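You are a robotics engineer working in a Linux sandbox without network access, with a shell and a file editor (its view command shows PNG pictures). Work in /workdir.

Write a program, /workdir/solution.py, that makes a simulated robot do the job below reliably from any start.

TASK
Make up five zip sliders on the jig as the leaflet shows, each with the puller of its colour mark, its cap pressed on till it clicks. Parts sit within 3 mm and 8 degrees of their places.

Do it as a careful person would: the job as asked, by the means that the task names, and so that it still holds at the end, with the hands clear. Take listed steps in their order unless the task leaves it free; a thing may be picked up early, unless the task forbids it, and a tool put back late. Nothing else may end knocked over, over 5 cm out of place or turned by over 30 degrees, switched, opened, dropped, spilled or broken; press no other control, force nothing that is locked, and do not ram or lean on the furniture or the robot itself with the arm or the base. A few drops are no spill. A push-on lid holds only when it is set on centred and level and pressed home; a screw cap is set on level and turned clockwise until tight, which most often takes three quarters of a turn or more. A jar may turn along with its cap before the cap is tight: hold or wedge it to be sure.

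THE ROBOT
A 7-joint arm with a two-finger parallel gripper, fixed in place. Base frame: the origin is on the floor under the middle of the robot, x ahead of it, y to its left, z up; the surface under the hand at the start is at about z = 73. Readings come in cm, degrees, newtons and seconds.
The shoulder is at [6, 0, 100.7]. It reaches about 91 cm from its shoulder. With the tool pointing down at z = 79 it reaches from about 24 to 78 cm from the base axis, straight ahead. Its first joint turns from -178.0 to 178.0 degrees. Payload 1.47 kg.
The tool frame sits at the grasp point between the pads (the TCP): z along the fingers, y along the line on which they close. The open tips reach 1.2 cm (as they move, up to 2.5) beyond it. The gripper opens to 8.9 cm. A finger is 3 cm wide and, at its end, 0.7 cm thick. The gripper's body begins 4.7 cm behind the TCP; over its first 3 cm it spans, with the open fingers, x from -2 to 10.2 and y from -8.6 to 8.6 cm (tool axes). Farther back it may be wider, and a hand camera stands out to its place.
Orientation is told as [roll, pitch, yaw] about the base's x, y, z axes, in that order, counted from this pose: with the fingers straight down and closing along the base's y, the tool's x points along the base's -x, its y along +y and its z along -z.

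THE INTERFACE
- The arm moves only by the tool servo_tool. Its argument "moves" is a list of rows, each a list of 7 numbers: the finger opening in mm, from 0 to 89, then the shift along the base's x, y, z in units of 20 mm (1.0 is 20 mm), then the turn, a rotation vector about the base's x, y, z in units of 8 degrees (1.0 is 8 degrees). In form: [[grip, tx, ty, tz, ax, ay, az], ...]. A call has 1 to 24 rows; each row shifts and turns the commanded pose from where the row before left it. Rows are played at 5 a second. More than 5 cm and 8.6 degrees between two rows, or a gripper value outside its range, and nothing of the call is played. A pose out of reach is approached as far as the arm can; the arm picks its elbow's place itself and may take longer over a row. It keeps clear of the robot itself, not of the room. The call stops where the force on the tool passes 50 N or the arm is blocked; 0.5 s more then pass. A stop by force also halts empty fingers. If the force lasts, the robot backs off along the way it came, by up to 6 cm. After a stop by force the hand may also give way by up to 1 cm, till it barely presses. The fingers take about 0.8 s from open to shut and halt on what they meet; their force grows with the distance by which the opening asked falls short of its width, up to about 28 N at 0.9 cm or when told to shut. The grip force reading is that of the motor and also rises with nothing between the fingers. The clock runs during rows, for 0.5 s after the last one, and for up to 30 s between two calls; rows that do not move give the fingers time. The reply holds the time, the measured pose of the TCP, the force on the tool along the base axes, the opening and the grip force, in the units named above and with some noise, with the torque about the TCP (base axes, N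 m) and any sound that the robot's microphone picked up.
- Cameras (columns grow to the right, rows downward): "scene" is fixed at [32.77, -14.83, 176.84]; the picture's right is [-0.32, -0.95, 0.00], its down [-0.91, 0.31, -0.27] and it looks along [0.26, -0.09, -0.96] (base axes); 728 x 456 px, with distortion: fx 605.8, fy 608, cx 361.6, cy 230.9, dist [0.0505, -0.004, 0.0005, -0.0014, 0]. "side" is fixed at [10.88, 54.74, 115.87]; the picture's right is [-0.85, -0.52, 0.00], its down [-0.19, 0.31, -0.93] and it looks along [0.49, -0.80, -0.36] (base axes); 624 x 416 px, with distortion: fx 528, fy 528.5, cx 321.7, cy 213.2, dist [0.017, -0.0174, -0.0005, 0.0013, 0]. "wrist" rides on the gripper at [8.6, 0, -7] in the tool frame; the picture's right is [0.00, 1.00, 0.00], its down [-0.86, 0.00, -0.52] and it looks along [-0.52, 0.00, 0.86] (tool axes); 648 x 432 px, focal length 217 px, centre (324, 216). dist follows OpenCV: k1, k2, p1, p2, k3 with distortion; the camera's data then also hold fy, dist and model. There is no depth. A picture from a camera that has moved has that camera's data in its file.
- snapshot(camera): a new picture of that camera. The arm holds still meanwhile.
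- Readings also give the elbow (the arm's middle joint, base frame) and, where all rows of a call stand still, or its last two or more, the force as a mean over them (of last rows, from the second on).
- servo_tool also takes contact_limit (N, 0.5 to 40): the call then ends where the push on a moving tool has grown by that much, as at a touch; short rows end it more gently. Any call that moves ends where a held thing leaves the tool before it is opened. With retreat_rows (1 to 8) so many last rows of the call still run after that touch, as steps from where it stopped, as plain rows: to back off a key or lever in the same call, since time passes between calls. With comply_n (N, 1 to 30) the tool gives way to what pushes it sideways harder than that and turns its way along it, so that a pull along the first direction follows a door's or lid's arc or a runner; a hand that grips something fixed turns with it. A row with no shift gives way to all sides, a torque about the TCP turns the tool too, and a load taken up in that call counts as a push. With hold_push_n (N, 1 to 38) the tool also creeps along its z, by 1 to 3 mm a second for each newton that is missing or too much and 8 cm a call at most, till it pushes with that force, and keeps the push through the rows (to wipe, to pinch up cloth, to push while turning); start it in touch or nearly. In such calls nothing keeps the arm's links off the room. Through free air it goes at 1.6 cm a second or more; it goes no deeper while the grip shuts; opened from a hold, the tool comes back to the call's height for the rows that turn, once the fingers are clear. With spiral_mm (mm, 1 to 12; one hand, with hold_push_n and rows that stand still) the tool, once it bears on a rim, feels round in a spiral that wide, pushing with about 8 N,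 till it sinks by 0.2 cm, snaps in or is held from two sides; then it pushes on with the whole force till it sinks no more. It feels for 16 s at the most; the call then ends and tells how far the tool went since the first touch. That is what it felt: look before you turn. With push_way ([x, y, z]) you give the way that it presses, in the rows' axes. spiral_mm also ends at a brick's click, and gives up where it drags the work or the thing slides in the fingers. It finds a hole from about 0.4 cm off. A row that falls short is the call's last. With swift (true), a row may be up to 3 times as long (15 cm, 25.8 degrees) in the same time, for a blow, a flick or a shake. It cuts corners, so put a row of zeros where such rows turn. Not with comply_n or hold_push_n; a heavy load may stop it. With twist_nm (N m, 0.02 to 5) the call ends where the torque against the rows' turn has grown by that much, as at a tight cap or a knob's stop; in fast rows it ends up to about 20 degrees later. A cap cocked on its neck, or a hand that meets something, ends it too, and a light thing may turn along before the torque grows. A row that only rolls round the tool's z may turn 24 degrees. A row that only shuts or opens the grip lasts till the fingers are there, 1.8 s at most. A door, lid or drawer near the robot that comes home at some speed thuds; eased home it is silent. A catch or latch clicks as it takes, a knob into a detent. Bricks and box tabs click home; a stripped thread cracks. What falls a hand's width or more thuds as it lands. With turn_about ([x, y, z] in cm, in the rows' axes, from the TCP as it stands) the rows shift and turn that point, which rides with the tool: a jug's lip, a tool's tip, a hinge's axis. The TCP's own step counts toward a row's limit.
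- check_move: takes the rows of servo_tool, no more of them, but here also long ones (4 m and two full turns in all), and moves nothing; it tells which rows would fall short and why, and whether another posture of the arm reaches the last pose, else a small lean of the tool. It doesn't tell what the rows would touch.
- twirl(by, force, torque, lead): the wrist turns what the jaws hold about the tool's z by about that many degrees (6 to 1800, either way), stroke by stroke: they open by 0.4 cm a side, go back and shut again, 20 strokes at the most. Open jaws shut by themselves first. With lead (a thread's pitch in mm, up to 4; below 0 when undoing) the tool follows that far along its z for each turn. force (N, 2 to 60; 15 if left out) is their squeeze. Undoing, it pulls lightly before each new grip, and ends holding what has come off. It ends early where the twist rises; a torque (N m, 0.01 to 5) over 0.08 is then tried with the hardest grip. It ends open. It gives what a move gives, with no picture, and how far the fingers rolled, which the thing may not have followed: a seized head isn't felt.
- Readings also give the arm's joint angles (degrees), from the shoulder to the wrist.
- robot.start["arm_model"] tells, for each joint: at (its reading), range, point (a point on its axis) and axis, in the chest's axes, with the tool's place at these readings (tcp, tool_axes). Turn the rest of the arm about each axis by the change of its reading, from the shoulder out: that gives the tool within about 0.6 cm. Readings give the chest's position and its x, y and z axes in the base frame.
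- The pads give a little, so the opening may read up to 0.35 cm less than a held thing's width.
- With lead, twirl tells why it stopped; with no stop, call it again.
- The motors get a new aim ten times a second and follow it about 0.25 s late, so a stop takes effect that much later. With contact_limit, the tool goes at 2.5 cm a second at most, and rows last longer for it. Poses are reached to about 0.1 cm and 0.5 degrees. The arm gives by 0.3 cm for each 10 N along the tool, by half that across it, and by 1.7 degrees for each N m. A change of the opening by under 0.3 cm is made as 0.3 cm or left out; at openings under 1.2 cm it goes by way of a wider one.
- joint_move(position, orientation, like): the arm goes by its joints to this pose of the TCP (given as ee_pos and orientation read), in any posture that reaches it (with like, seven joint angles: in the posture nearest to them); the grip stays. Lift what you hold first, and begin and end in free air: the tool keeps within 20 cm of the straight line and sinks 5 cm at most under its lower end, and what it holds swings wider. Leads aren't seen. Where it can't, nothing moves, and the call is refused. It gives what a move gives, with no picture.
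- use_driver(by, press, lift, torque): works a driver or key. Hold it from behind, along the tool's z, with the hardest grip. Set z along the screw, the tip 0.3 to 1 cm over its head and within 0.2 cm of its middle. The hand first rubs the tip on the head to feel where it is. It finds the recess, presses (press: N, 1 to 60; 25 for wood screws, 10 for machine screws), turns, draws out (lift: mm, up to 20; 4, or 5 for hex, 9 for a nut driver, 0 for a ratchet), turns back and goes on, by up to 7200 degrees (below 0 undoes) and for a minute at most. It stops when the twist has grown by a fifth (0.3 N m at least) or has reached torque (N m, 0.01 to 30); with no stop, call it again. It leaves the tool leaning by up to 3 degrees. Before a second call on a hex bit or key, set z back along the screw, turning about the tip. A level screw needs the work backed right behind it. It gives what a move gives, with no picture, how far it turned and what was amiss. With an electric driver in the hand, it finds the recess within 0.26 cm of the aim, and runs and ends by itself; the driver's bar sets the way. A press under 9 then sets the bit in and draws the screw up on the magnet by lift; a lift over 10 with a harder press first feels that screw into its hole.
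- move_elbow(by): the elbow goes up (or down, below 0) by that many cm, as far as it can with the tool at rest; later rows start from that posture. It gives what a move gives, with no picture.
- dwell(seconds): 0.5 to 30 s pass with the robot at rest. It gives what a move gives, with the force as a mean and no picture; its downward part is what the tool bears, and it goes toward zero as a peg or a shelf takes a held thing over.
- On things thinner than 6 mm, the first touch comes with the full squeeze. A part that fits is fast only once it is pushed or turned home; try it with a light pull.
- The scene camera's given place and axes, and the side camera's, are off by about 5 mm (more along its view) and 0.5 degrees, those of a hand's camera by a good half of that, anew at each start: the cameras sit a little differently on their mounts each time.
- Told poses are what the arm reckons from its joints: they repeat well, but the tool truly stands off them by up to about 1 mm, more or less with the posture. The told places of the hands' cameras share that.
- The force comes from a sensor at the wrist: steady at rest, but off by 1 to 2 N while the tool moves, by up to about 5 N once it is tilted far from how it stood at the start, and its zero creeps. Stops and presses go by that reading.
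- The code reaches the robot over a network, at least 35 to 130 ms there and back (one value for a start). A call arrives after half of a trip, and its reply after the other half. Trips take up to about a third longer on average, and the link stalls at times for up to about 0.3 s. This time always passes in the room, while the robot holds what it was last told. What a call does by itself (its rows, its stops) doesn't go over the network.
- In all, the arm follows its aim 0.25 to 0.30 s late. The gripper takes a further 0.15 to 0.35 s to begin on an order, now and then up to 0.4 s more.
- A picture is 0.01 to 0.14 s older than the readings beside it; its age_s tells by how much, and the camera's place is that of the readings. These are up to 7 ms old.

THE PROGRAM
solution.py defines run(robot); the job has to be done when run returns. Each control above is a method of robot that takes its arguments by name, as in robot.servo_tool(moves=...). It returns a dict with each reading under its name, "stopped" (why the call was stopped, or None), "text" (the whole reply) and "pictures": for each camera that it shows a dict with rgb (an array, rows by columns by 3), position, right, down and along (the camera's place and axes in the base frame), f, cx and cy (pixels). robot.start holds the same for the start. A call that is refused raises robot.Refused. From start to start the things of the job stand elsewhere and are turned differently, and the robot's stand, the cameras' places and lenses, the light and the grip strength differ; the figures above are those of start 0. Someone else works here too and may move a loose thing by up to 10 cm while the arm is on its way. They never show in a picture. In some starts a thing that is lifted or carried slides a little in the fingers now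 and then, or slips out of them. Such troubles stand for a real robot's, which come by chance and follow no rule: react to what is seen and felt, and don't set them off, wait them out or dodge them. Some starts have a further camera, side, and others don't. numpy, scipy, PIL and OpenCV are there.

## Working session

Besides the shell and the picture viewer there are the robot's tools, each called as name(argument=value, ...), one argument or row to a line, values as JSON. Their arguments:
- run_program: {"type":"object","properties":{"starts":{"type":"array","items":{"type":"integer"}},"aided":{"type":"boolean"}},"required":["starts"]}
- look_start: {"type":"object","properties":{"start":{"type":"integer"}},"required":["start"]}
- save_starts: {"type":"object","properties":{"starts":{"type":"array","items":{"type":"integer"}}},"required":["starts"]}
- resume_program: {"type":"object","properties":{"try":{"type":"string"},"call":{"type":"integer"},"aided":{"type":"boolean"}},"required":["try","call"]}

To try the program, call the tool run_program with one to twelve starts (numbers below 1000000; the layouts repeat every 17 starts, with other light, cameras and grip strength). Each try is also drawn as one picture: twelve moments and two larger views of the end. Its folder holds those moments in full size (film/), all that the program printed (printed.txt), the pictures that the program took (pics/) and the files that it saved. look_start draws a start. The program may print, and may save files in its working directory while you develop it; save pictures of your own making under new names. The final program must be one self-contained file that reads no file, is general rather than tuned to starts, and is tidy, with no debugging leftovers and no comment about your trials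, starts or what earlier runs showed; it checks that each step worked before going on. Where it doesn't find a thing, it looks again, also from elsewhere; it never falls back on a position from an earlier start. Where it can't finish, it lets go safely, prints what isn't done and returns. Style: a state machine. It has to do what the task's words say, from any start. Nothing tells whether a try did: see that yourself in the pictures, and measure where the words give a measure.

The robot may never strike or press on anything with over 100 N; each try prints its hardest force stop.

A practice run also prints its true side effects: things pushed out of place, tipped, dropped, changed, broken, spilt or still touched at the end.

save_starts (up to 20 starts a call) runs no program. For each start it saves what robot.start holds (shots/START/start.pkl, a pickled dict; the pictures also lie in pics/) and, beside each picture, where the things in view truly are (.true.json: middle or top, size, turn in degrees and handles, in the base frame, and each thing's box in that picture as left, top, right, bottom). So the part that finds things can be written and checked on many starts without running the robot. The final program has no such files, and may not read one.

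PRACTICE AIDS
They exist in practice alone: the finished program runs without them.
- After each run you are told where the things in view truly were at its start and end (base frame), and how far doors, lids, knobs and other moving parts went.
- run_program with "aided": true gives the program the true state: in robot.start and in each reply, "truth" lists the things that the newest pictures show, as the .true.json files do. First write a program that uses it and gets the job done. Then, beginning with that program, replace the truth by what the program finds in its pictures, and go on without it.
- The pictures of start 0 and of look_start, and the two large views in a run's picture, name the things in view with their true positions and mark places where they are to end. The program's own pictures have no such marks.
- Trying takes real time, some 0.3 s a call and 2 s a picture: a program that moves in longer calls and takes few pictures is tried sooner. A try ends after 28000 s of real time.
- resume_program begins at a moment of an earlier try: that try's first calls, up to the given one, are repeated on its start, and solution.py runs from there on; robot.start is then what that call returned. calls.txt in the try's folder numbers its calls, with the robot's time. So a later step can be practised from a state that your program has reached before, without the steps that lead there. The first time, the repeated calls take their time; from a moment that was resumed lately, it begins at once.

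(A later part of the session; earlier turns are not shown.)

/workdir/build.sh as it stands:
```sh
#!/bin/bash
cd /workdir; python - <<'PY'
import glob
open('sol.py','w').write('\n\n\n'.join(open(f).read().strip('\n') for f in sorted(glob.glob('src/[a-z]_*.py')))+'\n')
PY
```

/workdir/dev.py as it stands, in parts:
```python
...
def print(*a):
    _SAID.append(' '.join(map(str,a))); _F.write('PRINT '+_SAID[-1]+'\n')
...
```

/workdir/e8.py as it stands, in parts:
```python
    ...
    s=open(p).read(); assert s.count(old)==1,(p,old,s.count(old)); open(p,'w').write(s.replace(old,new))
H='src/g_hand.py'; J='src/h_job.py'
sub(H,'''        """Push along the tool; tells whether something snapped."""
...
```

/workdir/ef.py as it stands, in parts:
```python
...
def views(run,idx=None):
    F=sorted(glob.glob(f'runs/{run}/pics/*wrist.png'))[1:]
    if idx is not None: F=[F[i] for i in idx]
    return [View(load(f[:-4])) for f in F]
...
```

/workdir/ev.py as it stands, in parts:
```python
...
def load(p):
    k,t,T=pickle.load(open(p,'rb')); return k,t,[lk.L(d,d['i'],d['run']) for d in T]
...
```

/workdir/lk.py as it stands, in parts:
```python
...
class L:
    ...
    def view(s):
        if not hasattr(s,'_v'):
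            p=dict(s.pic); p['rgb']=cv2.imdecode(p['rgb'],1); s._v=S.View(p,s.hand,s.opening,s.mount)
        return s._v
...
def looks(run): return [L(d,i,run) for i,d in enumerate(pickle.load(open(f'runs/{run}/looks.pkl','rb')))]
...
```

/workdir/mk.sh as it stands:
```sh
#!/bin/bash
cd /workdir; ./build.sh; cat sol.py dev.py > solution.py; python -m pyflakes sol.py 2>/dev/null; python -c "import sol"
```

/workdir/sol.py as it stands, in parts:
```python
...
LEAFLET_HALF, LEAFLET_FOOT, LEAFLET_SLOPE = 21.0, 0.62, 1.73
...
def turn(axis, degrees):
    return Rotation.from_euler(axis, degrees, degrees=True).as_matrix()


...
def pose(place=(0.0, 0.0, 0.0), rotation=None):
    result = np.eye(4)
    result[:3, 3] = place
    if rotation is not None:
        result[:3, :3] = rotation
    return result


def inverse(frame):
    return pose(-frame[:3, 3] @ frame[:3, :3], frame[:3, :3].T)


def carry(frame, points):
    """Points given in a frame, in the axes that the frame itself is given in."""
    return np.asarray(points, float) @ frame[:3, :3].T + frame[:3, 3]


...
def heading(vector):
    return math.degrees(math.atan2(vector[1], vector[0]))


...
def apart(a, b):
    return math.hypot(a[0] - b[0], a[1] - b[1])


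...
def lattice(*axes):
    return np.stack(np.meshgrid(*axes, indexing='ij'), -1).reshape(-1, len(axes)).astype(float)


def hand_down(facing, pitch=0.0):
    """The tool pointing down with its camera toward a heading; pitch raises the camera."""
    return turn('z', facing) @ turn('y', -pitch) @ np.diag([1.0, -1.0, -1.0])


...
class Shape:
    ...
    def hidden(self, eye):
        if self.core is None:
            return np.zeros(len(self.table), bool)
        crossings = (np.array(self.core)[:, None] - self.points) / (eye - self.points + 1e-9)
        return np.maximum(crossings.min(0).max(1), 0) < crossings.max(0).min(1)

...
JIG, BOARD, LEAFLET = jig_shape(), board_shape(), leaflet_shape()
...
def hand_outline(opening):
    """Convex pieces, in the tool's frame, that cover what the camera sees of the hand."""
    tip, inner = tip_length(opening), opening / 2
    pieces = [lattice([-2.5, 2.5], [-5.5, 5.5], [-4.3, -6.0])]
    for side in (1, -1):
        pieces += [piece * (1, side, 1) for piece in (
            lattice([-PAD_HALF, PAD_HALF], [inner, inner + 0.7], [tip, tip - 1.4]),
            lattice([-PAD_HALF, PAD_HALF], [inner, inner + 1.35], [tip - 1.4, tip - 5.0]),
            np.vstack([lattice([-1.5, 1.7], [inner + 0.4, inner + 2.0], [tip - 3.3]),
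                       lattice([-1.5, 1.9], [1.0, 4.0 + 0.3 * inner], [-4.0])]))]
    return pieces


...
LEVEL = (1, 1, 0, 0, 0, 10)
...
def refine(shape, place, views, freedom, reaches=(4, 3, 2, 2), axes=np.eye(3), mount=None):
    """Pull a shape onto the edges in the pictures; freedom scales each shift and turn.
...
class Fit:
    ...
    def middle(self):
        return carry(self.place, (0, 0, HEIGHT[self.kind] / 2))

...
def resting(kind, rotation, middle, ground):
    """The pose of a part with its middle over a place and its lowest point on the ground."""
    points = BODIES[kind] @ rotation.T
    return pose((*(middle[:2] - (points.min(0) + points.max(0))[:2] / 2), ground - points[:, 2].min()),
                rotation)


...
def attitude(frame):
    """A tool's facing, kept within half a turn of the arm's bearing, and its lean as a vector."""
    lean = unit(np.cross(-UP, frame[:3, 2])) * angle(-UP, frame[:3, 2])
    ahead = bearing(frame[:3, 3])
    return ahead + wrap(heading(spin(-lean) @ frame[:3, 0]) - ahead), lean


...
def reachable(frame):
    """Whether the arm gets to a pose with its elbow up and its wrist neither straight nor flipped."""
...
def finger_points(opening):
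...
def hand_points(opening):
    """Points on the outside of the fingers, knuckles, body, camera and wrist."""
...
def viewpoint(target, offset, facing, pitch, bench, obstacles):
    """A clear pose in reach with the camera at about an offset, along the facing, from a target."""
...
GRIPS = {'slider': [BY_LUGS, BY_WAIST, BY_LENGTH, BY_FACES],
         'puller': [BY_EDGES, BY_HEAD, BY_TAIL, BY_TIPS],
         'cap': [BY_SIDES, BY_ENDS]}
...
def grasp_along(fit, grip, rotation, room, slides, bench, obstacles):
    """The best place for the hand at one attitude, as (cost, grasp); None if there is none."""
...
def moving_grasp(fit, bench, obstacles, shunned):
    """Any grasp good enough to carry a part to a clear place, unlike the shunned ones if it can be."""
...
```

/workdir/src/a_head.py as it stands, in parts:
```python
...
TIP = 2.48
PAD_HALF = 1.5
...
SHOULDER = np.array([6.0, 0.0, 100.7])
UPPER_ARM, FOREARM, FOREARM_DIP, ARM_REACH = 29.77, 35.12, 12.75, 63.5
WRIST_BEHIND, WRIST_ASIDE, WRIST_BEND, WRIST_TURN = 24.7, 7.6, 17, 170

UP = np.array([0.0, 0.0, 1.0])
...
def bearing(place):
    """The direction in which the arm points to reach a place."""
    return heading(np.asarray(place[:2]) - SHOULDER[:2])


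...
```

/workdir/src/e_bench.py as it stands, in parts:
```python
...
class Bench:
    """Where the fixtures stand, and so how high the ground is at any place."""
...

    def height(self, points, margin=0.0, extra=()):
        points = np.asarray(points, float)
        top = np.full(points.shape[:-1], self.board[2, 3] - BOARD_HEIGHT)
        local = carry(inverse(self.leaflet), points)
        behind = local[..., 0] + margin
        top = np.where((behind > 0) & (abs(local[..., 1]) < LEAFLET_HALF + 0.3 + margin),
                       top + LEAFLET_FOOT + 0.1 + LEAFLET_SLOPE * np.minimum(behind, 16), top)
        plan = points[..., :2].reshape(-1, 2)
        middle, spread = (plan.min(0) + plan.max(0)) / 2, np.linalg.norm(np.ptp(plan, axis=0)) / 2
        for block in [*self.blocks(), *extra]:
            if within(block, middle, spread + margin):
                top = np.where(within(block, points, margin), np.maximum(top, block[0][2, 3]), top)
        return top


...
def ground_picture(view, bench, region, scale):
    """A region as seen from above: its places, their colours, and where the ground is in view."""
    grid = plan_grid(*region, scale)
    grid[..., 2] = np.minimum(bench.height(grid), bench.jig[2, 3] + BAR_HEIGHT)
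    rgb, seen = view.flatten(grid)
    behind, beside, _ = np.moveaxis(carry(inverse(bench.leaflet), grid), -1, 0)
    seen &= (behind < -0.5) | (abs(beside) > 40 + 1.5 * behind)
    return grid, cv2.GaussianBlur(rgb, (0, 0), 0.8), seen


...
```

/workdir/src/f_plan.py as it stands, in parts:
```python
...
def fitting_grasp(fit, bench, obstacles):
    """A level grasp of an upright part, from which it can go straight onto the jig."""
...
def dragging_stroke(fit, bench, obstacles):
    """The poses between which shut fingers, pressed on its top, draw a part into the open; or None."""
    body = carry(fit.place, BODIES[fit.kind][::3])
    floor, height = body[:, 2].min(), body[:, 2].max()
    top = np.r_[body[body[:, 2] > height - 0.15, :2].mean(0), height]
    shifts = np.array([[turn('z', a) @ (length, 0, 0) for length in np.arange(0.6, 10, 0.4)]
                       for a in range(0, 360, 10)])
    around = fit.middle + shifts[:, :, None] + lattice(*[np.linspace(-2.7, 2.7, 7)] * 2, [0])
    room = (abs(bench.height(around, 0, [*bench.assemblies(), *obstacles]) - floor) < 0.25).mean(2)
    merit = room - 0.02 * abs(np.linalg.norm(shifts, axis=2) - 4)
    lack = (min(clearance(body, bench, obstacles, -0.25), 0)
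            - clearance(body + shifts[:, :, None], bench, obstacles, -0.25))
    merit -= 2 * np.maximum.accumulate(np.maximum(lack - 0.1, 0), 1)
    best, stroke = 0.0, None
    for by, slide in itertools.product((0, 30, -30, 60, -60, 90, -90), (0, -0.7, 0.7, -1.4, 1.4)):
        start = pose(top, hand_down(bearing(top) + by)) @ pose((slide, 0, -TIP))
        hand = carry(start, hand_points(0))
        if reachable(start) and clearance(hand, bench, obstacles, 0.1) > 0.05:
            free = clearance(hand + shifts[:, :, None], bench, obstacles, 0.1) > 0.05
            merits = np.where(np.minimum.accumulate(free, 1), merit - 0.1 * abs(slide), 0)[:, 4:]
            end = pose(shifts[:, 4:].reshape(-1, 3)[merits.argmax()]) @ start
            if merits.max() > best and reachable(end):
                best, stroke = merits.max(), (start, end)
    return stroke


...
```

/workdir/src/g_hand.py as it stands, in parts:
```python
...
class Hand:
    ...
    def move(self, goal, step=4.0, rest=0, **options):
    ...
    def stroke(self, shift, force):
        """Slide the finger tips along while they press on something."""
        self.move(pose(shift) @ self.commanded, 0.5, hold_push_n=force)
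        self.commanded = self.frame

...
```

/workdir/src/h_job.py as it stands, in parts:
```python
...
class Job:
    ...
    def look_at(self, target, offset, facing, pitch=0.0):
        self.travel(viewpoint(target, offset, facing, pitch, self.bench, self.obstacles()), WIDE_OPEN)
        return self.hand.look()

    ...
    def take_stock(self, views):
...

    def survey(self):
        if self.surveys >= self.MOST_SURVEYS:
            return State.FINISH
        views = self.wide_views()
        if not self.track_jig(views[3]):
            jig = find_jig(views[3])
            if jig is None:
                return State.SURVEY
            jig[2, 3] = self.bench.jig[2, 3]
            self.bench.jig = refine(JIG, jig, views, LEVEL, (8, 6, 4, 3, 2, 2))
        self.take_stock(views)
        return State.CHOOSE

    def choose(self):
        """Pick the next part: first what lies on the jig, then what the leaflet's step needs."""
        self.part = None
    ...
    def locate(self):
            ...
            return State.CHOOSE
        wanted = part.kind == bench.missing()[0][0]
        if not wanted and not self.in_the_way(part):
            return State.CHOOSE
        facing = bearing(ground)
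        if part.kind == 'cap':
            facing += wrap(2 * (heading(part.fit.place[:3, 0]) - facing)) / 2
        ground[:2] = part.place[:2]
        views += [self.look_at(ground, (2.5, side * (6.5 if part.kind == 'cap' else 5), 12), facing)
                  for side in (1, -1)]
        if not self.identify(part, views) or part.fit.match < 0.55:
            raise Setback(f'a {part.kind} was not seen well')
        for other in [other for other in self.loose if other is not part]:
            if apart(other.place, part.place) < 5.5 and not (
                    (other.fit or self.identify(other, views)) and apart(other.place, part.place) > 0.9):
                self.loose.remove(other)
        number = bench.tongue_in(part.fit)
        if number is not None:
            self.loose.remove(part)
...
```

```bash
cd /workdir; cat > e9.py <<'EOF'
def sub(p,old,new):
    s=open(p).read(); assert s.count(old)==1,(p,old,s.count(old)); open(p,'w').write(s.replace(old,new))
E='src/e_bench.py'
sub(E,'''    def height(self, points, margin=0.0, extra=()):
''','''    def hidden(self, places, eye):
        """Which places lie under the leaflet, or behind it as seen from a place before it."""
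        places, eye = (carry(inverse(self.leaflet), points) for points in (places, eye))
        across = places[..., 1:2]
        beside = np.maximum(abs(across) - LEAFLET_HALF - 0.8, 0)
        share = beside / np.maximum((across - eye[1]) * np.sign(across), 1e-6)
        crossing = places + np.minimum(share, 1) * (eye - places)
        return (share[..., 0] < 1) & (crossing[..., 2] < LEAFLET_SLOPE * (crossing[..., 0] + 0.15))

    def height(self, points, margin=0.0, extra=()):
''')
sub(E,'''    behind, beside, _ = np.moveaxis(carry(inverse(bench.leaflet), grid), -1, 0)
    seen &= (behind < -0.5) | (abs(beside) > 40 + 1.5 * behind)
    return grid, cv2.GaussianBlur(rgb, (0, 0), 0.8), seen
''','''    return grid, cv2.GaussianBlur(rgb, (0, 0), 0.8), seen & ~bench.hidden(grid, view.eye)
''')
EOF
python e9.py; ./build.sh; cat lk.py; python - <<'EOF'
import pickle,numpy as np,sol as S
np.set_printoptions(precision=1,suppress=True,linewidth=170)
B=pickle.load(open('benches.pkl','rb'))
for k in sorted(B):
    b=S.Bench(*B[k]); L=S.inverse(b.board)@b.leaflet
    out=[]
    for side in (1,-1):
        t=S.carry(b.leaflet,(-7,side*(S.LEAFLET_HALF+7),0))
        v=S.viewpoint(t,(0,0,24),S.heading(b.leaflet[:3,0]),25,b,[])
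        out.append((t.round(0).tolist(),S.reachable(v)))
    print(k,b.board[:3,3],L[:3,3],round(S.heading(L[:3,0]),1),out)
EOF
```

```text
import pickle,glob,numpy as np,cv2
import sol as S
from off import overlay,mont
np.set_printoptions(precision=2,suppress=True,linewidth=170)
class L:
    def __init__(s,d,i,run):
        s.__dict__.update(d); s.i=i; s.run=run
    @property
    def view(s):
        if not hasattr(s,'_v'):
            p=dict(s.pic); p['rgb']=cv2.imdecode(p['rgb'],1); s._v=S.View(p,s.hand,s.opening,s.mount)
        return s._v
    @property
    def B(s): return S.Bench(**{k:v for k,v in s.bench.items()})
    def true(s,name,near):
        c=[t for t in s.truth or [] if name in t['name']]
        return min(c,key=lambda t:S.apart(t['centre'],near),default=None)
def looks(run): return [L(d,i,run) for i,d in enumerate(pickle.load(open(f'runs/{run}/looks.pkl','rb')))]
def runs(pat): return sorted(r[5:] for r in glob.glob('runs/'+pat))
0 [ 59.9 -22.5  73.9] [16.8  0.  -0.3] 0.0 [([70.0, 6.0, 74.0], True), ([70.0, -50.0, 74.0], True)]
1 [65.   2.5 73.9] [16.9 -3.3 -0.3] -2.8 [([76.0, 28.0, 74.0], True), ([74.0, -28.0, 74.0], True)]
2 [ 60.1 -12.6  74. ] [17.1 -4.1 -0.3] 2.3 [([69.0, 11.0, 74.0], True), ([71.0, -45.0, 74.0], True)]
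3 [60.  -7.4 73.9] [17.   1.8 -0.3] 1.8 [([69.0, 22.0, 74.0], True), ([71.0, -34.0, 74.0], True)]
4 [ 60.  -12.5  74. ] [17.7  7.4 -0.3] -1.6 [([71.0, 23.0, 74.0], True), ([70.0, -33.0, 74.0], True)]
5 [ 60.  -12.4  73.9] [18.4 -4.3 -0.3] -0.2 [([71.0, 11.0, 74.0], True), ([71.0, -45.0, 74.0], True)]
6 [ 60.  -12.4  74. ] [17.1 -2.2 -0.3] -0.2 [([70.0, 13.0, 74.0], True), ([70.0, -43.0, 74.0], True)]
7 [ 60.  -22.5  73.9] [17.1  2.9 -0.3] -0.0 [([70.0, 8.0, 74.0], True), ([70.0, -48.0, 74.0], True)]
8 [ 60.  -12.5  74. ] [16.4  1.3 -0.3] -0.4 [([70.0, 17.0, 74.0], True), ([69.0, -39.0, 74.0], True)]
9 [ 60.  -12.5  73.9] [17.6  3.7 -0.3] 2.0 [([70.0, 19.0, 74.0], True), ([72.0, -37.0, 74.0], True)]
10 [59.9 -2.5 73.9] [16.3 -4.  -0.3] 2.8 [([68.0, 21.0, 74.0], True), ([71.0, -35.0, 74.0], True)]
11 [ 59.9 -12.5  74. ] [16.2 -1.6 -0.3] -0.8 [([70.0, 14.0, 74.0], True), ([69.0, -42.0, 74.0], True)]
12 [ 65.  -12.5  74. ] [17.4  3.  -0.3] 3.1 [([74.0, 18.0, 74.0], True), ([77.0, -38.0, 74.0], True)]
13 [ 60.  -12.4  74. ] [16.8 -3.4 -0.3] -0.6 [([70.0, 12.0, 74.0], True), ([70.0, -44.0, 74.0], True)]
14 [ 59.9 -12.5  73.9] [16.8 -0.  -0.3] -0.0 [([70.0, 15.0, 74.0], True), ([70.0, -41.0, 74.0], True)]
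15 [65.  -2.6 73.9] [16.5  7.  -0.3] -3.5 [([76.0, 33.0, 74.0], True), ([73.0, -23.0, 74.0], True)]
16 [ 60.  -22.5  74. ] [16.9 -1.3 -0.3] 4.6 [([68.0, 4.0, 74.0], True), ([72.0, -52.0, 74.0], True)]
```

```bash
cd /workdir; cat > e10.py <<'EOF'
def sub(p,old,new):
    s=open(p).read(); assert s.count(old)==1,(p,old,s.count(old)); open(p,'w').write(s.replace(old,new))
J='src/h_job.py'
sub(J,'''    def survey(self):
        if self.surveys >= self.MOST_SURVEYS:
''','''    def survey(self):
        """Look everything over again, and also round both ends of the leaflet."""
        if self.surveys >= self.MOST_SURVEYS:
''')
sub(J,'''            self.bench.jig = refine(JIG, jig, views, LEVEL, (8, 6, 4, 3, 2, 2))
        self.take_stock(views)
''','''            self.bench.jig = refine(JIG, jig, views, LEVEL, (8, 6, 4, 3, 2, 2))
        leaflet = self.bench.leaflet
        views += [self.look_at(carry(leaflet, (-7, side * (LEAFLET_HALF + 7), 0)), (0, 0, 24),
                               heading(leaflet[:3, 0]), 25) for side in (1, -1)]
        self.take_stock(views)
''')
sub(J,'''        views += [self.look_at(ground, (2.5, side * (6.5 if part.kind == 'cap' else 5), 12), facing)
                  for side in (1, -1)]
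''','''        for side in (1, -1):
            offset = (2.5, side * (6.5 if part.kind == 'cap' else 5), 12)
            if not bench.hidden(ground, ground + turn('z', facing) @ offset):
                views.append(self.look_at(ground, offset, facing))
''')
EOF
python e10.py; ./mk.sh; grep -v "^   " runs/032_start125/log.txt | tail -30; sed -n 140,148p runs/031_start125/calls.txt | cut -c1-200
```

```text
140 221.6 s snapshot
141 223.0 s servo_tool
142 223.1 s snapshot
143 228.3 s servo_tool
144 233.3 s servo_tool
145 234.3 s servo_tool
146 237.3 s servo_tool
147 239.2 s servo_tool
148 240.6 s servo_toolgrep: runs/032_start125/log.txt: No such file or directory
```

resume_program(
  try="031_start125",
  call=144,
)

```text
start 125: the program ran to its end; ended at 1059 s after 542 calls; force stops 0; side effects: none; picture: runs/033_start125/film.png
truly, at the start (base frame, cm): zip slider middle [60.8, 17.5, 74.8], turned -88.0 degrees; red enamel puller middle [52.7, -38.9, 74.8], turned -87.0 degrees; zip slider middle [46.1, -3.6, 74.4], turned -20.0 degrees; yellow enamel puller middle [63.7, -33.5, 74.8], turned -91.0 degrees; zip slider middle [47.2, 17.5, 74.8], turned 174.0 degrees; green enamel puller middle [52.7, -44.9, 74.8], turned -88.0 degrees; zip slider middle [74.0, 10.2, 74.4], turned 167.0 degrees; blue enamel puller middle [52.7, -33.0, 74.8], turned -90.0 degrees; zip slider middle [47.5, 2.0, 74.8], turned -20.0 degrees; orange enamel puller middle [63.7, -40.4, 74.8], turned -88.0 degrees; slider cap middle [68.6, -23.6, 74.3], turned 25.0 degrees; slider cap middle [71.3, 18.1, 74.3], turned 147.0 degrees; slider cap middle [60.8, 13.7, 74.3], turned 151.0 degrees; slider cap middle [72.6, -22.5, 74.3], turned 21.0 degrees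; slider cap middle [67.0, 22.2, 74.3], turned 80.0 degrees
truly, at the end (base frame, cm): zip slider middle [59.0, -18.1, 75.6], turned -90.0 degrees; red enamel puller middle [52.7, -38.9, 74.8], turned -87.0 degrees; zip slider middle [59.0, -12.4, 75.6], turned -90.0 degrees; yellow enamel puller middle [63.7, -33.5, 74.8], turned -91.0 degrees; zip slider middle [59.0, -1.3, 75.6], turned -90.0 degrees; green enamel puller middle [52.7, -44.9, 74.8], turned -88.0 degrees; zip slider middle [83.8, 9.4, 73.9], turned -164.0 degrees; blue enamel puller middle [52.7, -33.0, 74.8], turned -90.0 degrees; zip slider middle [59.0, -6.8, 75.6], turned -90.0 degrees; orange enamel puller middle [63.7, -40.4, 74.8], turned -88.0 degrees; slider cap middle [68.6, -23.6, 74.3], turned 25.0 degrees; slider cap middle [71.3, 18.1, 74.3], turned 147.0 degrees; slider cap middle [60.8, 13.7, 74.3], turned 151.0 degrees; slider cap middle [72.6, -22.5, 74.3], turned 21.0 degrees; slider cap middle [67.0, 22.2, 74.3], turned 80.0 degrees; slider jig middle [59.3, -12.5, 74.8], turned -90.0 degrees
t=1059 pics=204 said=36 | DRAG_OUT: there is no room to take a slider | DRAG_OUT: there is no room to take a slider | DRAG_OUT: there is no room to take a slider | DRAG_OUT: there is no room to take a slider | DRAG_OUT: there is no room to take a slider || Not done: no slider on station 5; no puller on station 1; no puller on station 2; no puller on station 3; no puller on station 4; no puller on station 5; no cap on station 1; no cap on station 2; no cap on station 3; no cap on station 4; no cap on station 5
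```

```bash
cd /workdir; grep -v "^   " runs/033_start125/log.txt | grep -n -A25 "SURVEY" | sed -n 1,60p | cut -c1-260
```

```text
61:SURVEY t=380 n=3 part=None
62-  track_jig (True, [59.3, -12.51, 74.73], -0.07, (0.72))
63-  STOCK [('puller', [53.4, -38.9, 75.0], 5, 9.1), ('puller', [63.7, -33.4, 75.0], 4, 6.4), ('puller', [53.6, -44.9, 74.9], 3, 3.9), ('puller', [52.8, -32.9, 75.0], 4, 8.3), ('puller', [63.9, -40.4, 75.0], 4, 8.9), ('cap', [60.8, 13.8, 74.8], 5, 2.9), ('cap'
64-CHOOSE t=400 n=3 part=None
65-LOCATE t=410 n=3 part=('slider', [83.72, 9.42, 73.93], 0)
66-  identify (True, 'slider', [83.81, 9.36, 73.53], ((0.75), (6.6)))
67-  identify (True, 'slider', [83.82, 9.37, 73.53], ((0.74), (6.5)))
68-DRAG_OUT t=416 n=4 part=('slider', [83.82, 9.37, 73.53], 1)
69-  SETBACK there is no room to take a slider
70-PRINT DRAG_OUT: there is no room to take a slider
71-RECOVER t=416 n=4 part=('slider', [83.82, 9.37, 73.53], 2)
72-CHOOSE t=421 n=4 part=('slider', [83.82, 9.37, 73.53], 2)
73-LOCATE t=421 n=4 part=('slider', [83.82, 9.37, 73.53], 2)
74-  identify (True, 'slider', [83.8, 9.37, 73.53], ((0.77), (6.8)))
75-  identify (True, 'slider', [83.81, 9.36, 73.53], ((0.74), (6.5)))
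76-DRAG_OUT t=424 n=4 part=('slider', [83.81, 9.36, 73.53], 3)
77-  SETBACK there is no room to take a slider
78-PRINT DRAG_OUT: there is no room to take a slider
79-RECOVER t=424 n=4 part=('slider', [83.81, 9.36, 73.53], 4)
80-CHOOSE t=430 n=4 part=('slider', [83.81, 9.36, 73.53], 4)
81-LOCATE t=430 n=4 part=('slider', [83.81, 9.36, 73.53], 4)
82-  identify (True, 'slider', [83.8, 9.34, 73.53], ((0.76), (6.8)))
83-  identify (True, 'slider', [83.82, 9.36, 73.53], ((0.74), (6.5)))
84-DRAG_OUT t=434 n=4 part=('slider', [83.82, 9.36, 73.53], 5)
85-  SETBACK there is no room to take a slider
86-PRINT DRAG_OUT: there is no room to take a slider
--
120:SURVEY t=471 n=4 part=None
121-  track_jig (True, [59.28, -12.49, 74.73], 0.1, (0.69))
122-  STOCK [('puller', [53.5, -38.9, 75.0], 5, 9.2), ('puller', [63.7, -33.4, 75.0], 3, 9.9), ('puller', [53.6, -44.9, 74.9], 5, 5.5), ('puller', [53.5, -33.0, 75.0], 4, 5.9), ('puller', [64.3, -40.5, 75.0], 5, 9.2), ('cap', [60.8, 13.8, 74.8], 5, 3.0), ('cap
123-CHOOSE t=490 n=4 part=None
124-LOCATE t=490 n=4 part=('slider', [83.73, 9.43, 73.93], 0)
125-  identify (True, 'slider', [83.8, 9.37, 73.53], ((0.76), (6.7)))
126-  identify (True, 'slider', [83.82, 9.36, 73.53], ((0.74), (6.4)))
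127-DRAG_OUT t=500 n=4 part=('slider', [83.82, 9.36, 73.53], 1)
128-  SETBACK there is no room to take a slider
129-PRINT DRAG_OUT: there is no room to take a slider
130-RECOVER t=500 n=4 part=('slider', [83.82, 9.36, 73.53], 2)
131-CHOOSE t=506 n=4 part=('slider', [83.82, 9.36, 73.53], 2)
132-LOCATE t=506 n=4 part=('slider', [83.82, 9.36, 73.53], 2)
133-  identify (True, 'slider', [83.81, 9.37, 73.53], ((0.77), (6.8)))
134-  identify (True, 'slider', [83.82, 9.37, 73.53], ((0.75), (6.7)))
135-DRAG_OUT t=510 n=4 part=('slider', [83.82, 9.37, 73.53], 3)
136-  SETBACK there is no room to take a slider
137-PRINT DRAG_OUT: there is no room to take a slider
138-RECOVER t=510 n=4 part=('slider', [83.82, 9.37, 73.53], 4)
139-CHOOSE t=516 n=4 part=('slider', [83.82, 9.37, 73.53], 4)
140-LOCATE t=516 n=4 part=('slider', [83.82, 9.37, 73.53], 4)
141-  identify (True, 'slider', [83.83, 9.38, 73.53], ((0.78), (7.0)))
142-  identify (True, 'slider', [83.83, 9.37, 73.53], ((0.74), (6.4)))
143-DRAG_OUT t=520 n=4 part=('slider', [83.83, 9.37, 73.53], 5)
144-  SETBACK there is no room to take a slider
145-PRINT DRAG_OUT: there is no room to take a slider
--
181:SURVEY t=561 n=4 part=None
182-  track_jig (True, [59.26, -12.54, 74.73], -0.07, (0.67))
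183-  STOCK [('puller', [53.6, -38.9, 75.0], 5, 9.1), ('puller', [63.7, -33.4, 75.0], 4, 10.9), ('puller', [53.5, -44.9, 74.9], 3, 5.9), ('puller', [54.5, -33.3, 75.1], 5, 7.3), ('puller', [64.3, -40.5, 75.0], 4, 9.5), ('cap', [51.1, -33.0, 75.1], 5, 1.1), ('c
184-CHOOSE t=581 n=4 part=None
185-LOCATE t=581 n=4 part=('cap', [53.88, 1.49, 74.83], 0)
186-CHOOSE t=591 n=4 part=('cap', [53.88, 1.49, 74.83], 1)
```

View /workdir/runs/033_start125/film.png

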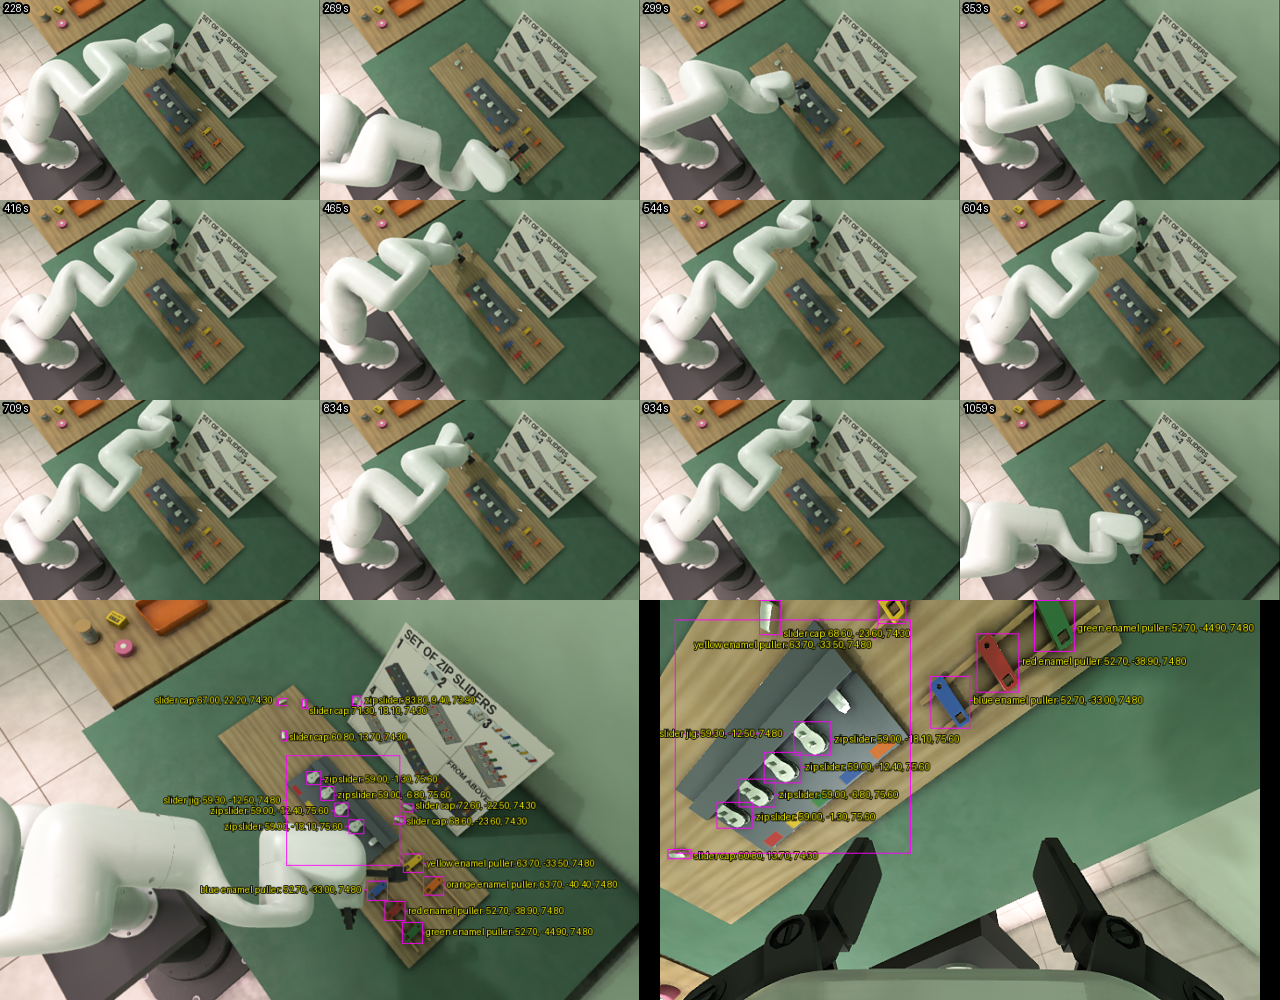

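```bash
cd /workdir; cat > far2.py <<'EOF'
from lk import *
Ls=looks('033_start125')
c=[l for l in Ls if l.state=='LOCATE' and l.part and S.apart(l.part[1],(83.8,9.4))<1]
b=c[0].B
print(S.carry(S.inverse(b.leaflet),(83.8,9.4,73)), b.leaflet[:3,3], S.heading(b.leaflet[:3,0]))
for l in c[:2]: print(l.i,l.hand[:3,3],S.attitude(l.hand),l.view.eye)
sv=[l for l in Ls if l.state=='SURVEY'][6:8]
im=np.vstack([np.hstack([l.view.rgb for l in c[:2]]),np.hstack([l.view.rgb for l in sv])])
cv2.imwrite('v/far2.png',im[...,::-1])
pickle.dump(c[0].bench,open('far_bench.pkl','wb'))
EOF
python far2.py
```

```text
[ 6.69 24.09 -0.65] [ 77.03 -14.67  73.65] -0.17930135403420447
42 [76.82  8.75 86.31] (7.068203941787351, array([  1.2 , -12.04,   0.  ])) [83.67  9.46 94.77]
43 [78.25 13.84 81.06] (6.978495683735025, array([ 0.7 , -8.18,  0.  ])) [85.67 14.66 88.98][ WARN:0@0.301] global loadsave.cpp:1063 imwrite_ Unsupported depth image for selected encoder is fallbacked to CV_8U.
```

View /workdir/v/far2.png

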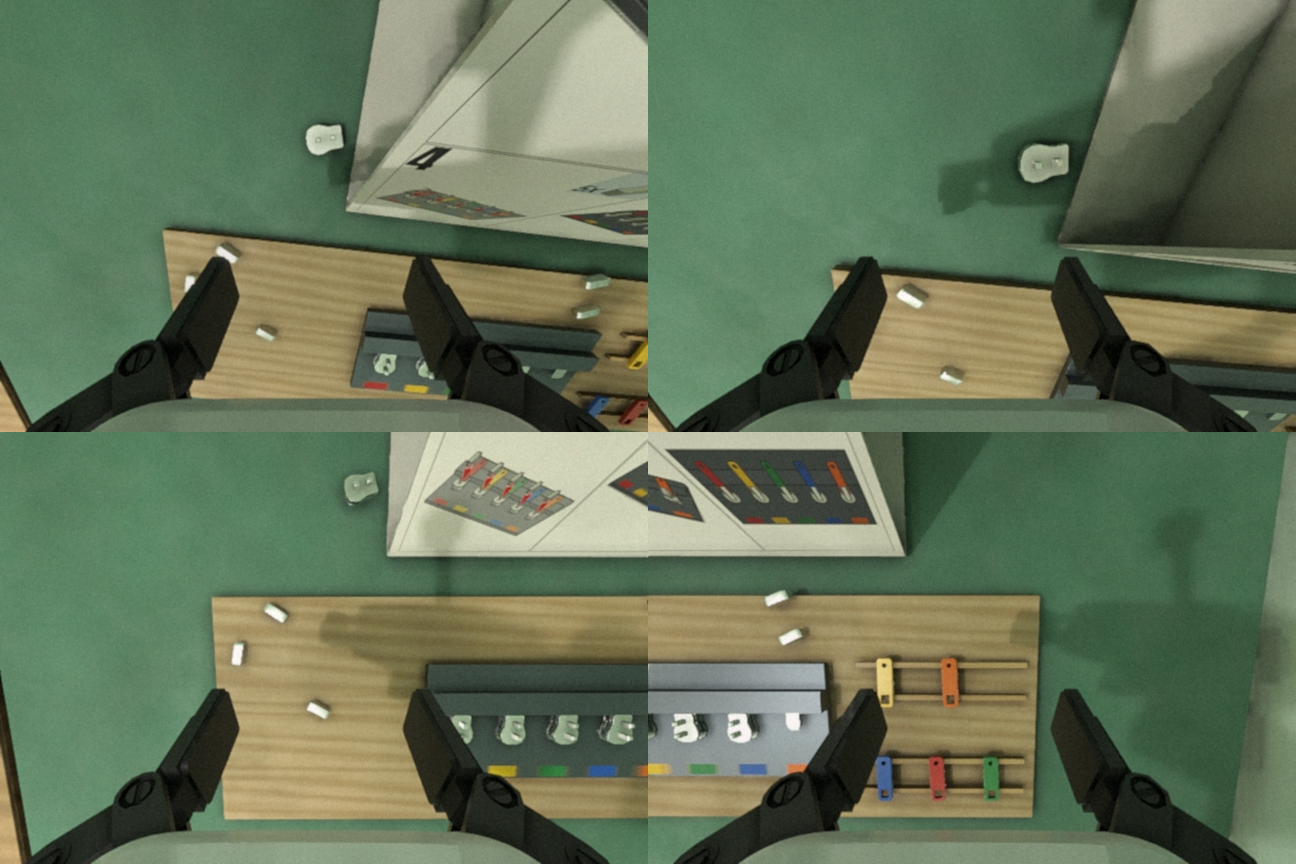

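```bash
cd /workdir; cat > far3.py <<'EOF'
import pickle,numpy as np,sol as S,itertools,math
np.set_printoptions(precision=2,suppress=True,linewidth=170)
b=S.Bench(**pickle.load(open('far_bench.pkl','rb')))
place=S.resting('slider',S.turn('z',-164+90),np.array([83.8,9.4,73]),73.03); fit=S.Fit('slider',place,True,5,1)
print(S.moving_grasp(fit,b,[],[]))
for grip in S.GRIPS['slider'][:3]:
  for sense in (1,-1):
    closing=fit.place[:3,grip.axis]*sense
    facing=S.heading(np.cross(S.UP,closing)); square=S.hand_down(facing)
    turns=S.lattice(range(-50,51,10),range(-48,65,8),range(-36,37,12)); ok=[];nr=0
    for t,rot in zip(turns,square@S.turn('XYZ',turns)):
        if not S.reachable(S.pose(fit.middle-(S.TIP+1)*rot[:,2],rot)): continue
        nr+=1
        g=S.grasp_along(fit,grip,rot,0.7,np.linspace(-1.5,1.5,9),b,[])
        if g: ok.append(t.tolist())
    print(grip.width,'facing',round(facing),'reach',nr,'ok',len(ok),ok[:14])
EOF
OMP_NUM_THREADS=1 timeout 500 python far3.py
```

```text
None
0.48 facing 106 reach 170 ok 0 []
0.48 facing -74 reach 182 ok 0 []
2.5 facing 106 reach 170 ok 0 []
2.5 facing -74 reach 182 ok 0 []
3.2 facing 16 reach 203 ok 0 []
3.2 facing -164 reach 94 ok 0 []
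```

```bash
cd /workdir; cat > far4.py <<'EOF'
import pickle,numpy as np,sol as S,itertools,math
np.set_printoptions(precision=2,suppress=True,linewidth=170)
b=S.Bench(**pickle.load(open('far_bench.pkl','rb')))
print(b.board[2,3])
place=S.resting('slider',S.turn('z',-164+90),np.array([83.8,9.4,73]),b.board[2,3]-0.9); fit=S.Fit('slider',place,True,5,1)
for facing in (16,106,-74):
 for t in S.lattice([-20,0,20],[0,16,32],[0]):
    rot=S.hand_down(facing)@S.turn('XYZ',t)
    fr=S.pose(fit.middle-(S.TIP)*rot[:,2],rot)
    hp=S.hand_points(3.9 if facing==16 else 3.2); P=S.carry(fr,hp); c=P[:,2]-b.height(P,0.4)
    n=len(S.finger_points(1))
    k=n+c[n:].argmin()
    print(facing,t,'z',rot[:,2],S.reachable(fr),'fingers %.2f'%c[:n].min(),'body %.2f'%c[k],hp[k])
EOF
python far4.py
```

```text
73.92999999999999
16 [-20.   0.   0.] z [ 0.09 -0.33 -0.94] False fingers -11.92 body -10.55 [ 2.5   6.15 -3.7 ]
16 [-20.  16.   0.] z [ 0.36 -0.24 -0.9 ] True fingers -12.08 body -7.07 [ 2.5   6.15 -3.7 ]
16 [-20.  32.   0.] z [ 0.59 -0.13 -0.8 ] False fingers -12.29 body -8.00 [ 1.6   4.15 -1.  ]
16 [0. 0. 0.] z [ 0.  0. -1.] False fingers -15.15 body -13.72 [ 1.6   4.15 -1.  ]
16 [ 0. 16.  0.] z [ 0.26  0.08 -0.96] False fingers -14.02 body -11.72 [ 1.6   4.15 -1.  ]
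16 [ 0. 32.  0.] z [ 0.51  0.15 -0.85] False fingers -13.69 body -9.94 [ 1.6   4.15 -1.  ]
16 [20.  0.  0.] z [-0.09  0.33 -0.94] False fingers -16.52 body -18.86 [ 6.   2.5 -4.8]
16 [20. 16.  0.] z [ 0.17  0.39 -0.9 ] False fingers -15.47 body -19.33 [11.   2.5 -4.8]
16 [20. 32.  0.] z [ 0.43  0.42 -0.8 ] True fingers -15.11 body -14.32 [11.   2.5 -4.8]
106 [-20.   0.   0.] z [ 0.33  0.09 -0.94] True fingers -0.25 body -6.20 [-2.5   1.45 -3.7 ]
106 [-20.  16.   0.] z [ 0.24  0.36 -0.9 ] False fingers -8.37 body -13.68 [-2.5  5.8 -3.7]
106 [-20.  32.   0.] z [ 0.13  0.59 -0.8 ] False fingers -9.29 body -16.31 [-2.5  5.8 -3.7]
106 [0. 0. 0.] z [ 0.  0. -1.] False fingers 0.54 body -9.70 [-5.5  3.  -8. ]
106 [ 0. 16.  0.] z [-0.08  0.26 -0.96] False fingers -7.56 body -16.50 [-2.5   4.35 -3.7 ]
106 [ 0. 32.  0.] z [-0.15  0.51 -0.85] False fingers -8.20 body -20.86 [-2.5  5.8 -3.7]
106 [20.  0.  0.] z [-0.33 -0.09 -0.94] False fingers -0.25 body -17.01 [-5.5  3.  -8. ]
106 [20. 16.  0.] z [-0.39  0.17 -0.9 ] False fingers -0.64 body -19.02 [-5.5  3.  -8. ]
106 [20. 32.  0.] z [-0.42  0.43 -0.8 ] False fingers -7.75 body -24.73 [-2.5  5.8 -3.7]
-74 [-20.   0.   0.] z [-0.33 -0.09 -0.94] False fingers -0.25 body -19.90 [11.  -2.5 -4.8]
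-74 [-20.  16.   0.] z [-0.24 -0.36 -0.9 ] False fingers -0.64 body -17.71 [11.  -2.5 -4.8]
-74 [-20.  32.   0.] z [-0.13 -0.59 -0.8 ] False fingers -1.00 body -15.48 [11.  -2.5 -4.8]
-74 [0. 0. 0.] z [ 0.  0. -1.] False fingers 0.54 body -14.72 [11.  -2.5 -4.8]
-74 [ 0. 16.  0.] z [ 0.08 -0.26 -0.96] False fingers 0.12 body -10.80 [11.  -2.5 -4.8]
-74 [ 0. 32.  0.] z [ 0.15 -0.51 -0.85] False fingers -0.26 body -7.63 [ 8.5 -2.5 -4.8]
-74 [20.  0.  0.] z [ 0.33  0.09 -0.94] True fingers -0.25 body -9.92 [11.  -2.5 -4.8]
-74 [20. 16.  0.] z [ 0.39 -0.17 -0.9 ] True fingers -0.64 body -4.60 [11.  -2.5 -4.8]
-74 [20. 32.  0.] z [ 0.42 -0.43 -0.8 ] True fingers -1.00 body -1.10 [ 8.5 -2.5 -4.8]
```

```bash
cd /workdir; cat > e11.py <<'EOF'
def sub(p,old,new):
    s=open(p).read(); assert s.count(old)==1,(p,old,s.count(old)); open(p,'w').write(s.replace(old,new))
F='src/f_plan.py'
sub(F,'''    merit = room - 0.02 * abs(np.linalg.norm(shifts, axis=2) - 4)
''','''    stretch = np.maximum(np.linalg.norm((fit.middle + shifts - SHOULDER)[..., :2], axis=2), EASY_REACH)
    merit = room - 0.02 * abs(np.linalg.norm(shifts, axis=2) - 4) - 0.05 * (stretch - stretch[:, 0].mean())
''')
sub(F,'''    for by, slide in itertools.product((0, 30, -30, 60, -60, 90, -90), (0, -0.7, 0.7, -1.4, 1.4)):
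        start = pose(top, hand_down(bearing(top) + by)) @ pose((slide, 0, -TIP))
''','''    holds = [(0, slide) for slide in (0, -0.7, 0.7, -1.4, 1.4)] + [(lean, PAD_HALF) for lean in (20, 35, 50)]
    for by, (lean, slide) in itertools.product((0, 30, -30, 60, -60, 90, -90), holds):
        start = pose(top, hand_down(bearing(top) + by, lean)) @ pose((slide, 0, -TIP))
''')
sub(F,'''            merits = np.where(np.minimum.accumulate(free, 1), merit - 0.1 * abs(slide), 0)[:, 4:]
''','''            merits = np.where(np.minimum.accumulate(free, 1), merit - abs(slide) / 10 - lean / 200, 0)[:, 4:]
''')
sub('src/a_head.py','''UPPER_ARM, FOREARM, FOREARM_DIP, ARM_REACH = 29.77, 35.12, 12.75, 63.5
''','''UPPER_ARM, FOREARM, FOREARM_DIP, ARM_REACH = 29.77, 35.12, 12.75, 63.5
EASY_REACH = 69.0
''')
sub('src/g_hand.py','''        """Slide the finger tips along while they press on something."""
        self.move(pose(shift) @ self.commanded, 0.5, hold_push_n=force)
''','''        """Slide the finger tips along while they press down on something."""
        self.move(pose(shift) @ self.commanded, 0.5, hold_push_n=force, push_way=[0, 0, -1])
''')
EOF
python e11.py; ./build.sh
cat > far5.py <<'EOF'
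import pickle,sys,time,numpy as np, sol as S
np.set_printoptions(precision=1,suppress=True,linewidth=170)
def solve(kind,place,b):
    steps=[]
    for _ in range(4):
        fit=S.Fit(kind,place,True,5,1); ground=np.r_[fit.middle[:2],place[2,3]]; f=S.bearing(ground)
        vs=[S.viewpoint(ground,(0,0,12.5),f,12,b,[])]+[S.viewpoint(ground,(2.5,s*5,12),f,0,b,[]) for s in (1,-1) if not b.hidden(ground,ground+S.turn('z',f)@(2.5,s*5,12))]
        if not all(S.reachable(v) for v in vs): steps.append('BADVIEW')
        if S.fitting_grasp(fit,b,[]): return steps+['fit']
        if S.moving_grasp(fit,b,[],[]): return steps+['move']
        g=S.dragging_stroke(fit,b,[])
        if not g: return steps+['NONE']
        sh=(g[1]-g[0])[:3,3]; fa,le=S.attitude(g[0]); steps.append('drag(%.0f,%.0f,%s)'%(fa,np.linalg.norm(le),sh[:2]))
        place=S.pose(sh)@place
    return steps+['NONE']
b=S.Bench(**pickle.load(open('far_bench.pkl','rb')))
print(solve('slider',S.resting('slider',S.turn('z',-164+90),np.array([83.8,9.4,73]),b.board[2,3]-0.9),b))
B=pickle.load(open('benches.pkl','rb')); rng=np.random.default_rng(int(sys.argv[1])); N=int(sys.argv[2])
res=[]
while len(res)<N:
    k=list(B)[rng.integers(len(B))]; b=S.Bench(*B[k]); kind=['slider','cap','puller'][rng.choice(3,p=[.45,.45,.1])]
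    p=S.carry(b.board,(rng.uniform(9,15),rng.uniform(-12,39),0) if kind!='puller' else (rng.choice([-7.3,3.7]),rng.uniform(-32.5,-20),0))
    p=p+S.turn('z',rng.uniform(0,360))[:,0]*rng.uniform(5,10)
    ring=p+S.lattice([-2.6,0,2.6],[-2.6,0,2.6],[0]); h=b.height(ring)
    R=np.hypot(p[0]-6,p[1]); L=S.carry(S.inverse(b.leaflet),p)
    if np.ptp(h)>0.01 or (R<72 and L[0]<-4): continue
    t=time.time(); s=solve(kind,S.resting(kind,S.turn('z',rng.uniform(0,360)),p,h[0]),b); res.append(s)
    if len(s)>1 or s[0]=='NONE': print(kind,'R %.0f'%R,p,'behind %.1f beside %.1f'%(L[0],abs(L[1])-21),s,'%.1fs'%(time.time()-t),flush=True)
print(len(res),sum(s[-1]=='NONE' for s in res),sum('BADVIEW' in s for s in res))
EOF
(OMP_NUM_THREADS=1 timeout 550 python far5.py 1 90 > far5a.txt &  OMP_NUM_THREADS=1 timeout 550 python far5.py 2 90 > far5b.txt; wait); cat far5a.txt far5b.txt
```

```text
['NONE']
puller R 78 [ 69.9 -45.3  74. ] behind -5.9 beside 10.3 ['drag(-35,20,[-1.3  7.3])', 'move'] 19.3s
cap R 83 [82.5 31.  73.9] behind -0.6 beside 5.7 ['drag(52,50,[-1.7 -2.9])', 'move'] 1.9s
cap R 86 [81.5 40.4 73.9] behind -2.5 beside 20.1 ['NONE'] 1.1s
puller R 80 [ 73.1 -43.2  73.9] behind -5.3 beside 27.0 ['drag(-3,35,[-9.8  0. ])', 'move'] 8.5s
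slider R 83 [84.8 25.  73.9] behind 1.6 beside 4.9 ['drag(48,50,[-3.9 -1.4])', 'move'] 3.1s
cap R 77 [83.3  1.  74. ] behind 8.3 beside 3.3 ['drag(-59,50,[-7.4  0. ])', 'move'] 4.1s
slider R 89 [88.  33.9 73.9] behind 4.7 beside 8.9 ['BADVIEW', 'NONE'] 1.1s
puller R 85 [ 69.1 -57.2  73.9] behind -7.6 beside 13.8 ['NONE'] 1.8s
cap R 84 [87.4 18.8 74. ] behind 6.6 beside 7.0 ['drag(-17,50,[-6.6 -2.4])', 'move'] 1.8s
90 3 1
['NONE']
puller R 78 [ 60.7 -55.2  73.9] behind -16.4 beside 14.6 ['drag(-15,35,[-5.5  6.6])', 'move'] 11.8s
puller R 76 [ 56.7 -56.4  73.9] behind -20.0 beside 12.9 ['drag(-48,20,[0.  9.4])', 'move'] 13.9s
cap R 86 [86.3 31.5 73.9] behind 2.7 beside 11.5 ['NONE'] 0.8s
puller R 77 [ 75.3 -34.4  74. ] behind -8.4 beside 3.5 ['drag(-26,20,[-1.6  4.3])', 'move'] 12.6s
cap R 82 [83.  27.2 73.9] behind 8.4 beside 12.3 ['drag(49,35,[-7.2 -6. ])', 'move'] 2.3s
slider R 91 [83.7 47.6 73.9] behind -0.6 beside 27.5 ['BADVIEW', 'NONE'] 1.1s
puller R 78 [ 68.8 -45.9  73.9] behind -7.9 beside 2.5 ['drag(-36,20,[0.  9.8])', 'move'] 12.4s
slider R 83 [87.  20.2 74. ] behind 6.2 beside 8.3 ['drag(-16,50,[-6.2 -2.3])', 'move'] 2.9s
cap R 84 [83.2 32.3 73.9] behind -0.0 beside 7.0 ['drag(53,50,[-2.3 -4. ])', 'move'] 1.6s
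puller R 81 [ 71.5 -46.9  74. ] behind -12.9 beside 15.7 ['drag(-6,35,[1.3 7.3])', 'drag(-31,20,[0.  9.8])', 'move'] 17.8s
slider R 89 [85.7 40.2 73.9] behind 1.9 beside 15.1 ['BADVIEW', 'NONE'] 1.1s
cap R 85 [86.1 27.  73.9] behind 2.8 beside 6.9 ['drag(-11,50,[-5.4 -3.1])', 'move'] 1.4s
puller R 77 [ 73.6 -37.2  74. ] behind -10.3 beside 6.2 ['drag(-29,20,[0.  8.2])', 'move'] 10.4s
cap R 86 [82.5 39.5 73.9] behind -1.1 beside 14.2 ['NONE'] 0.7s
90 4 2
```

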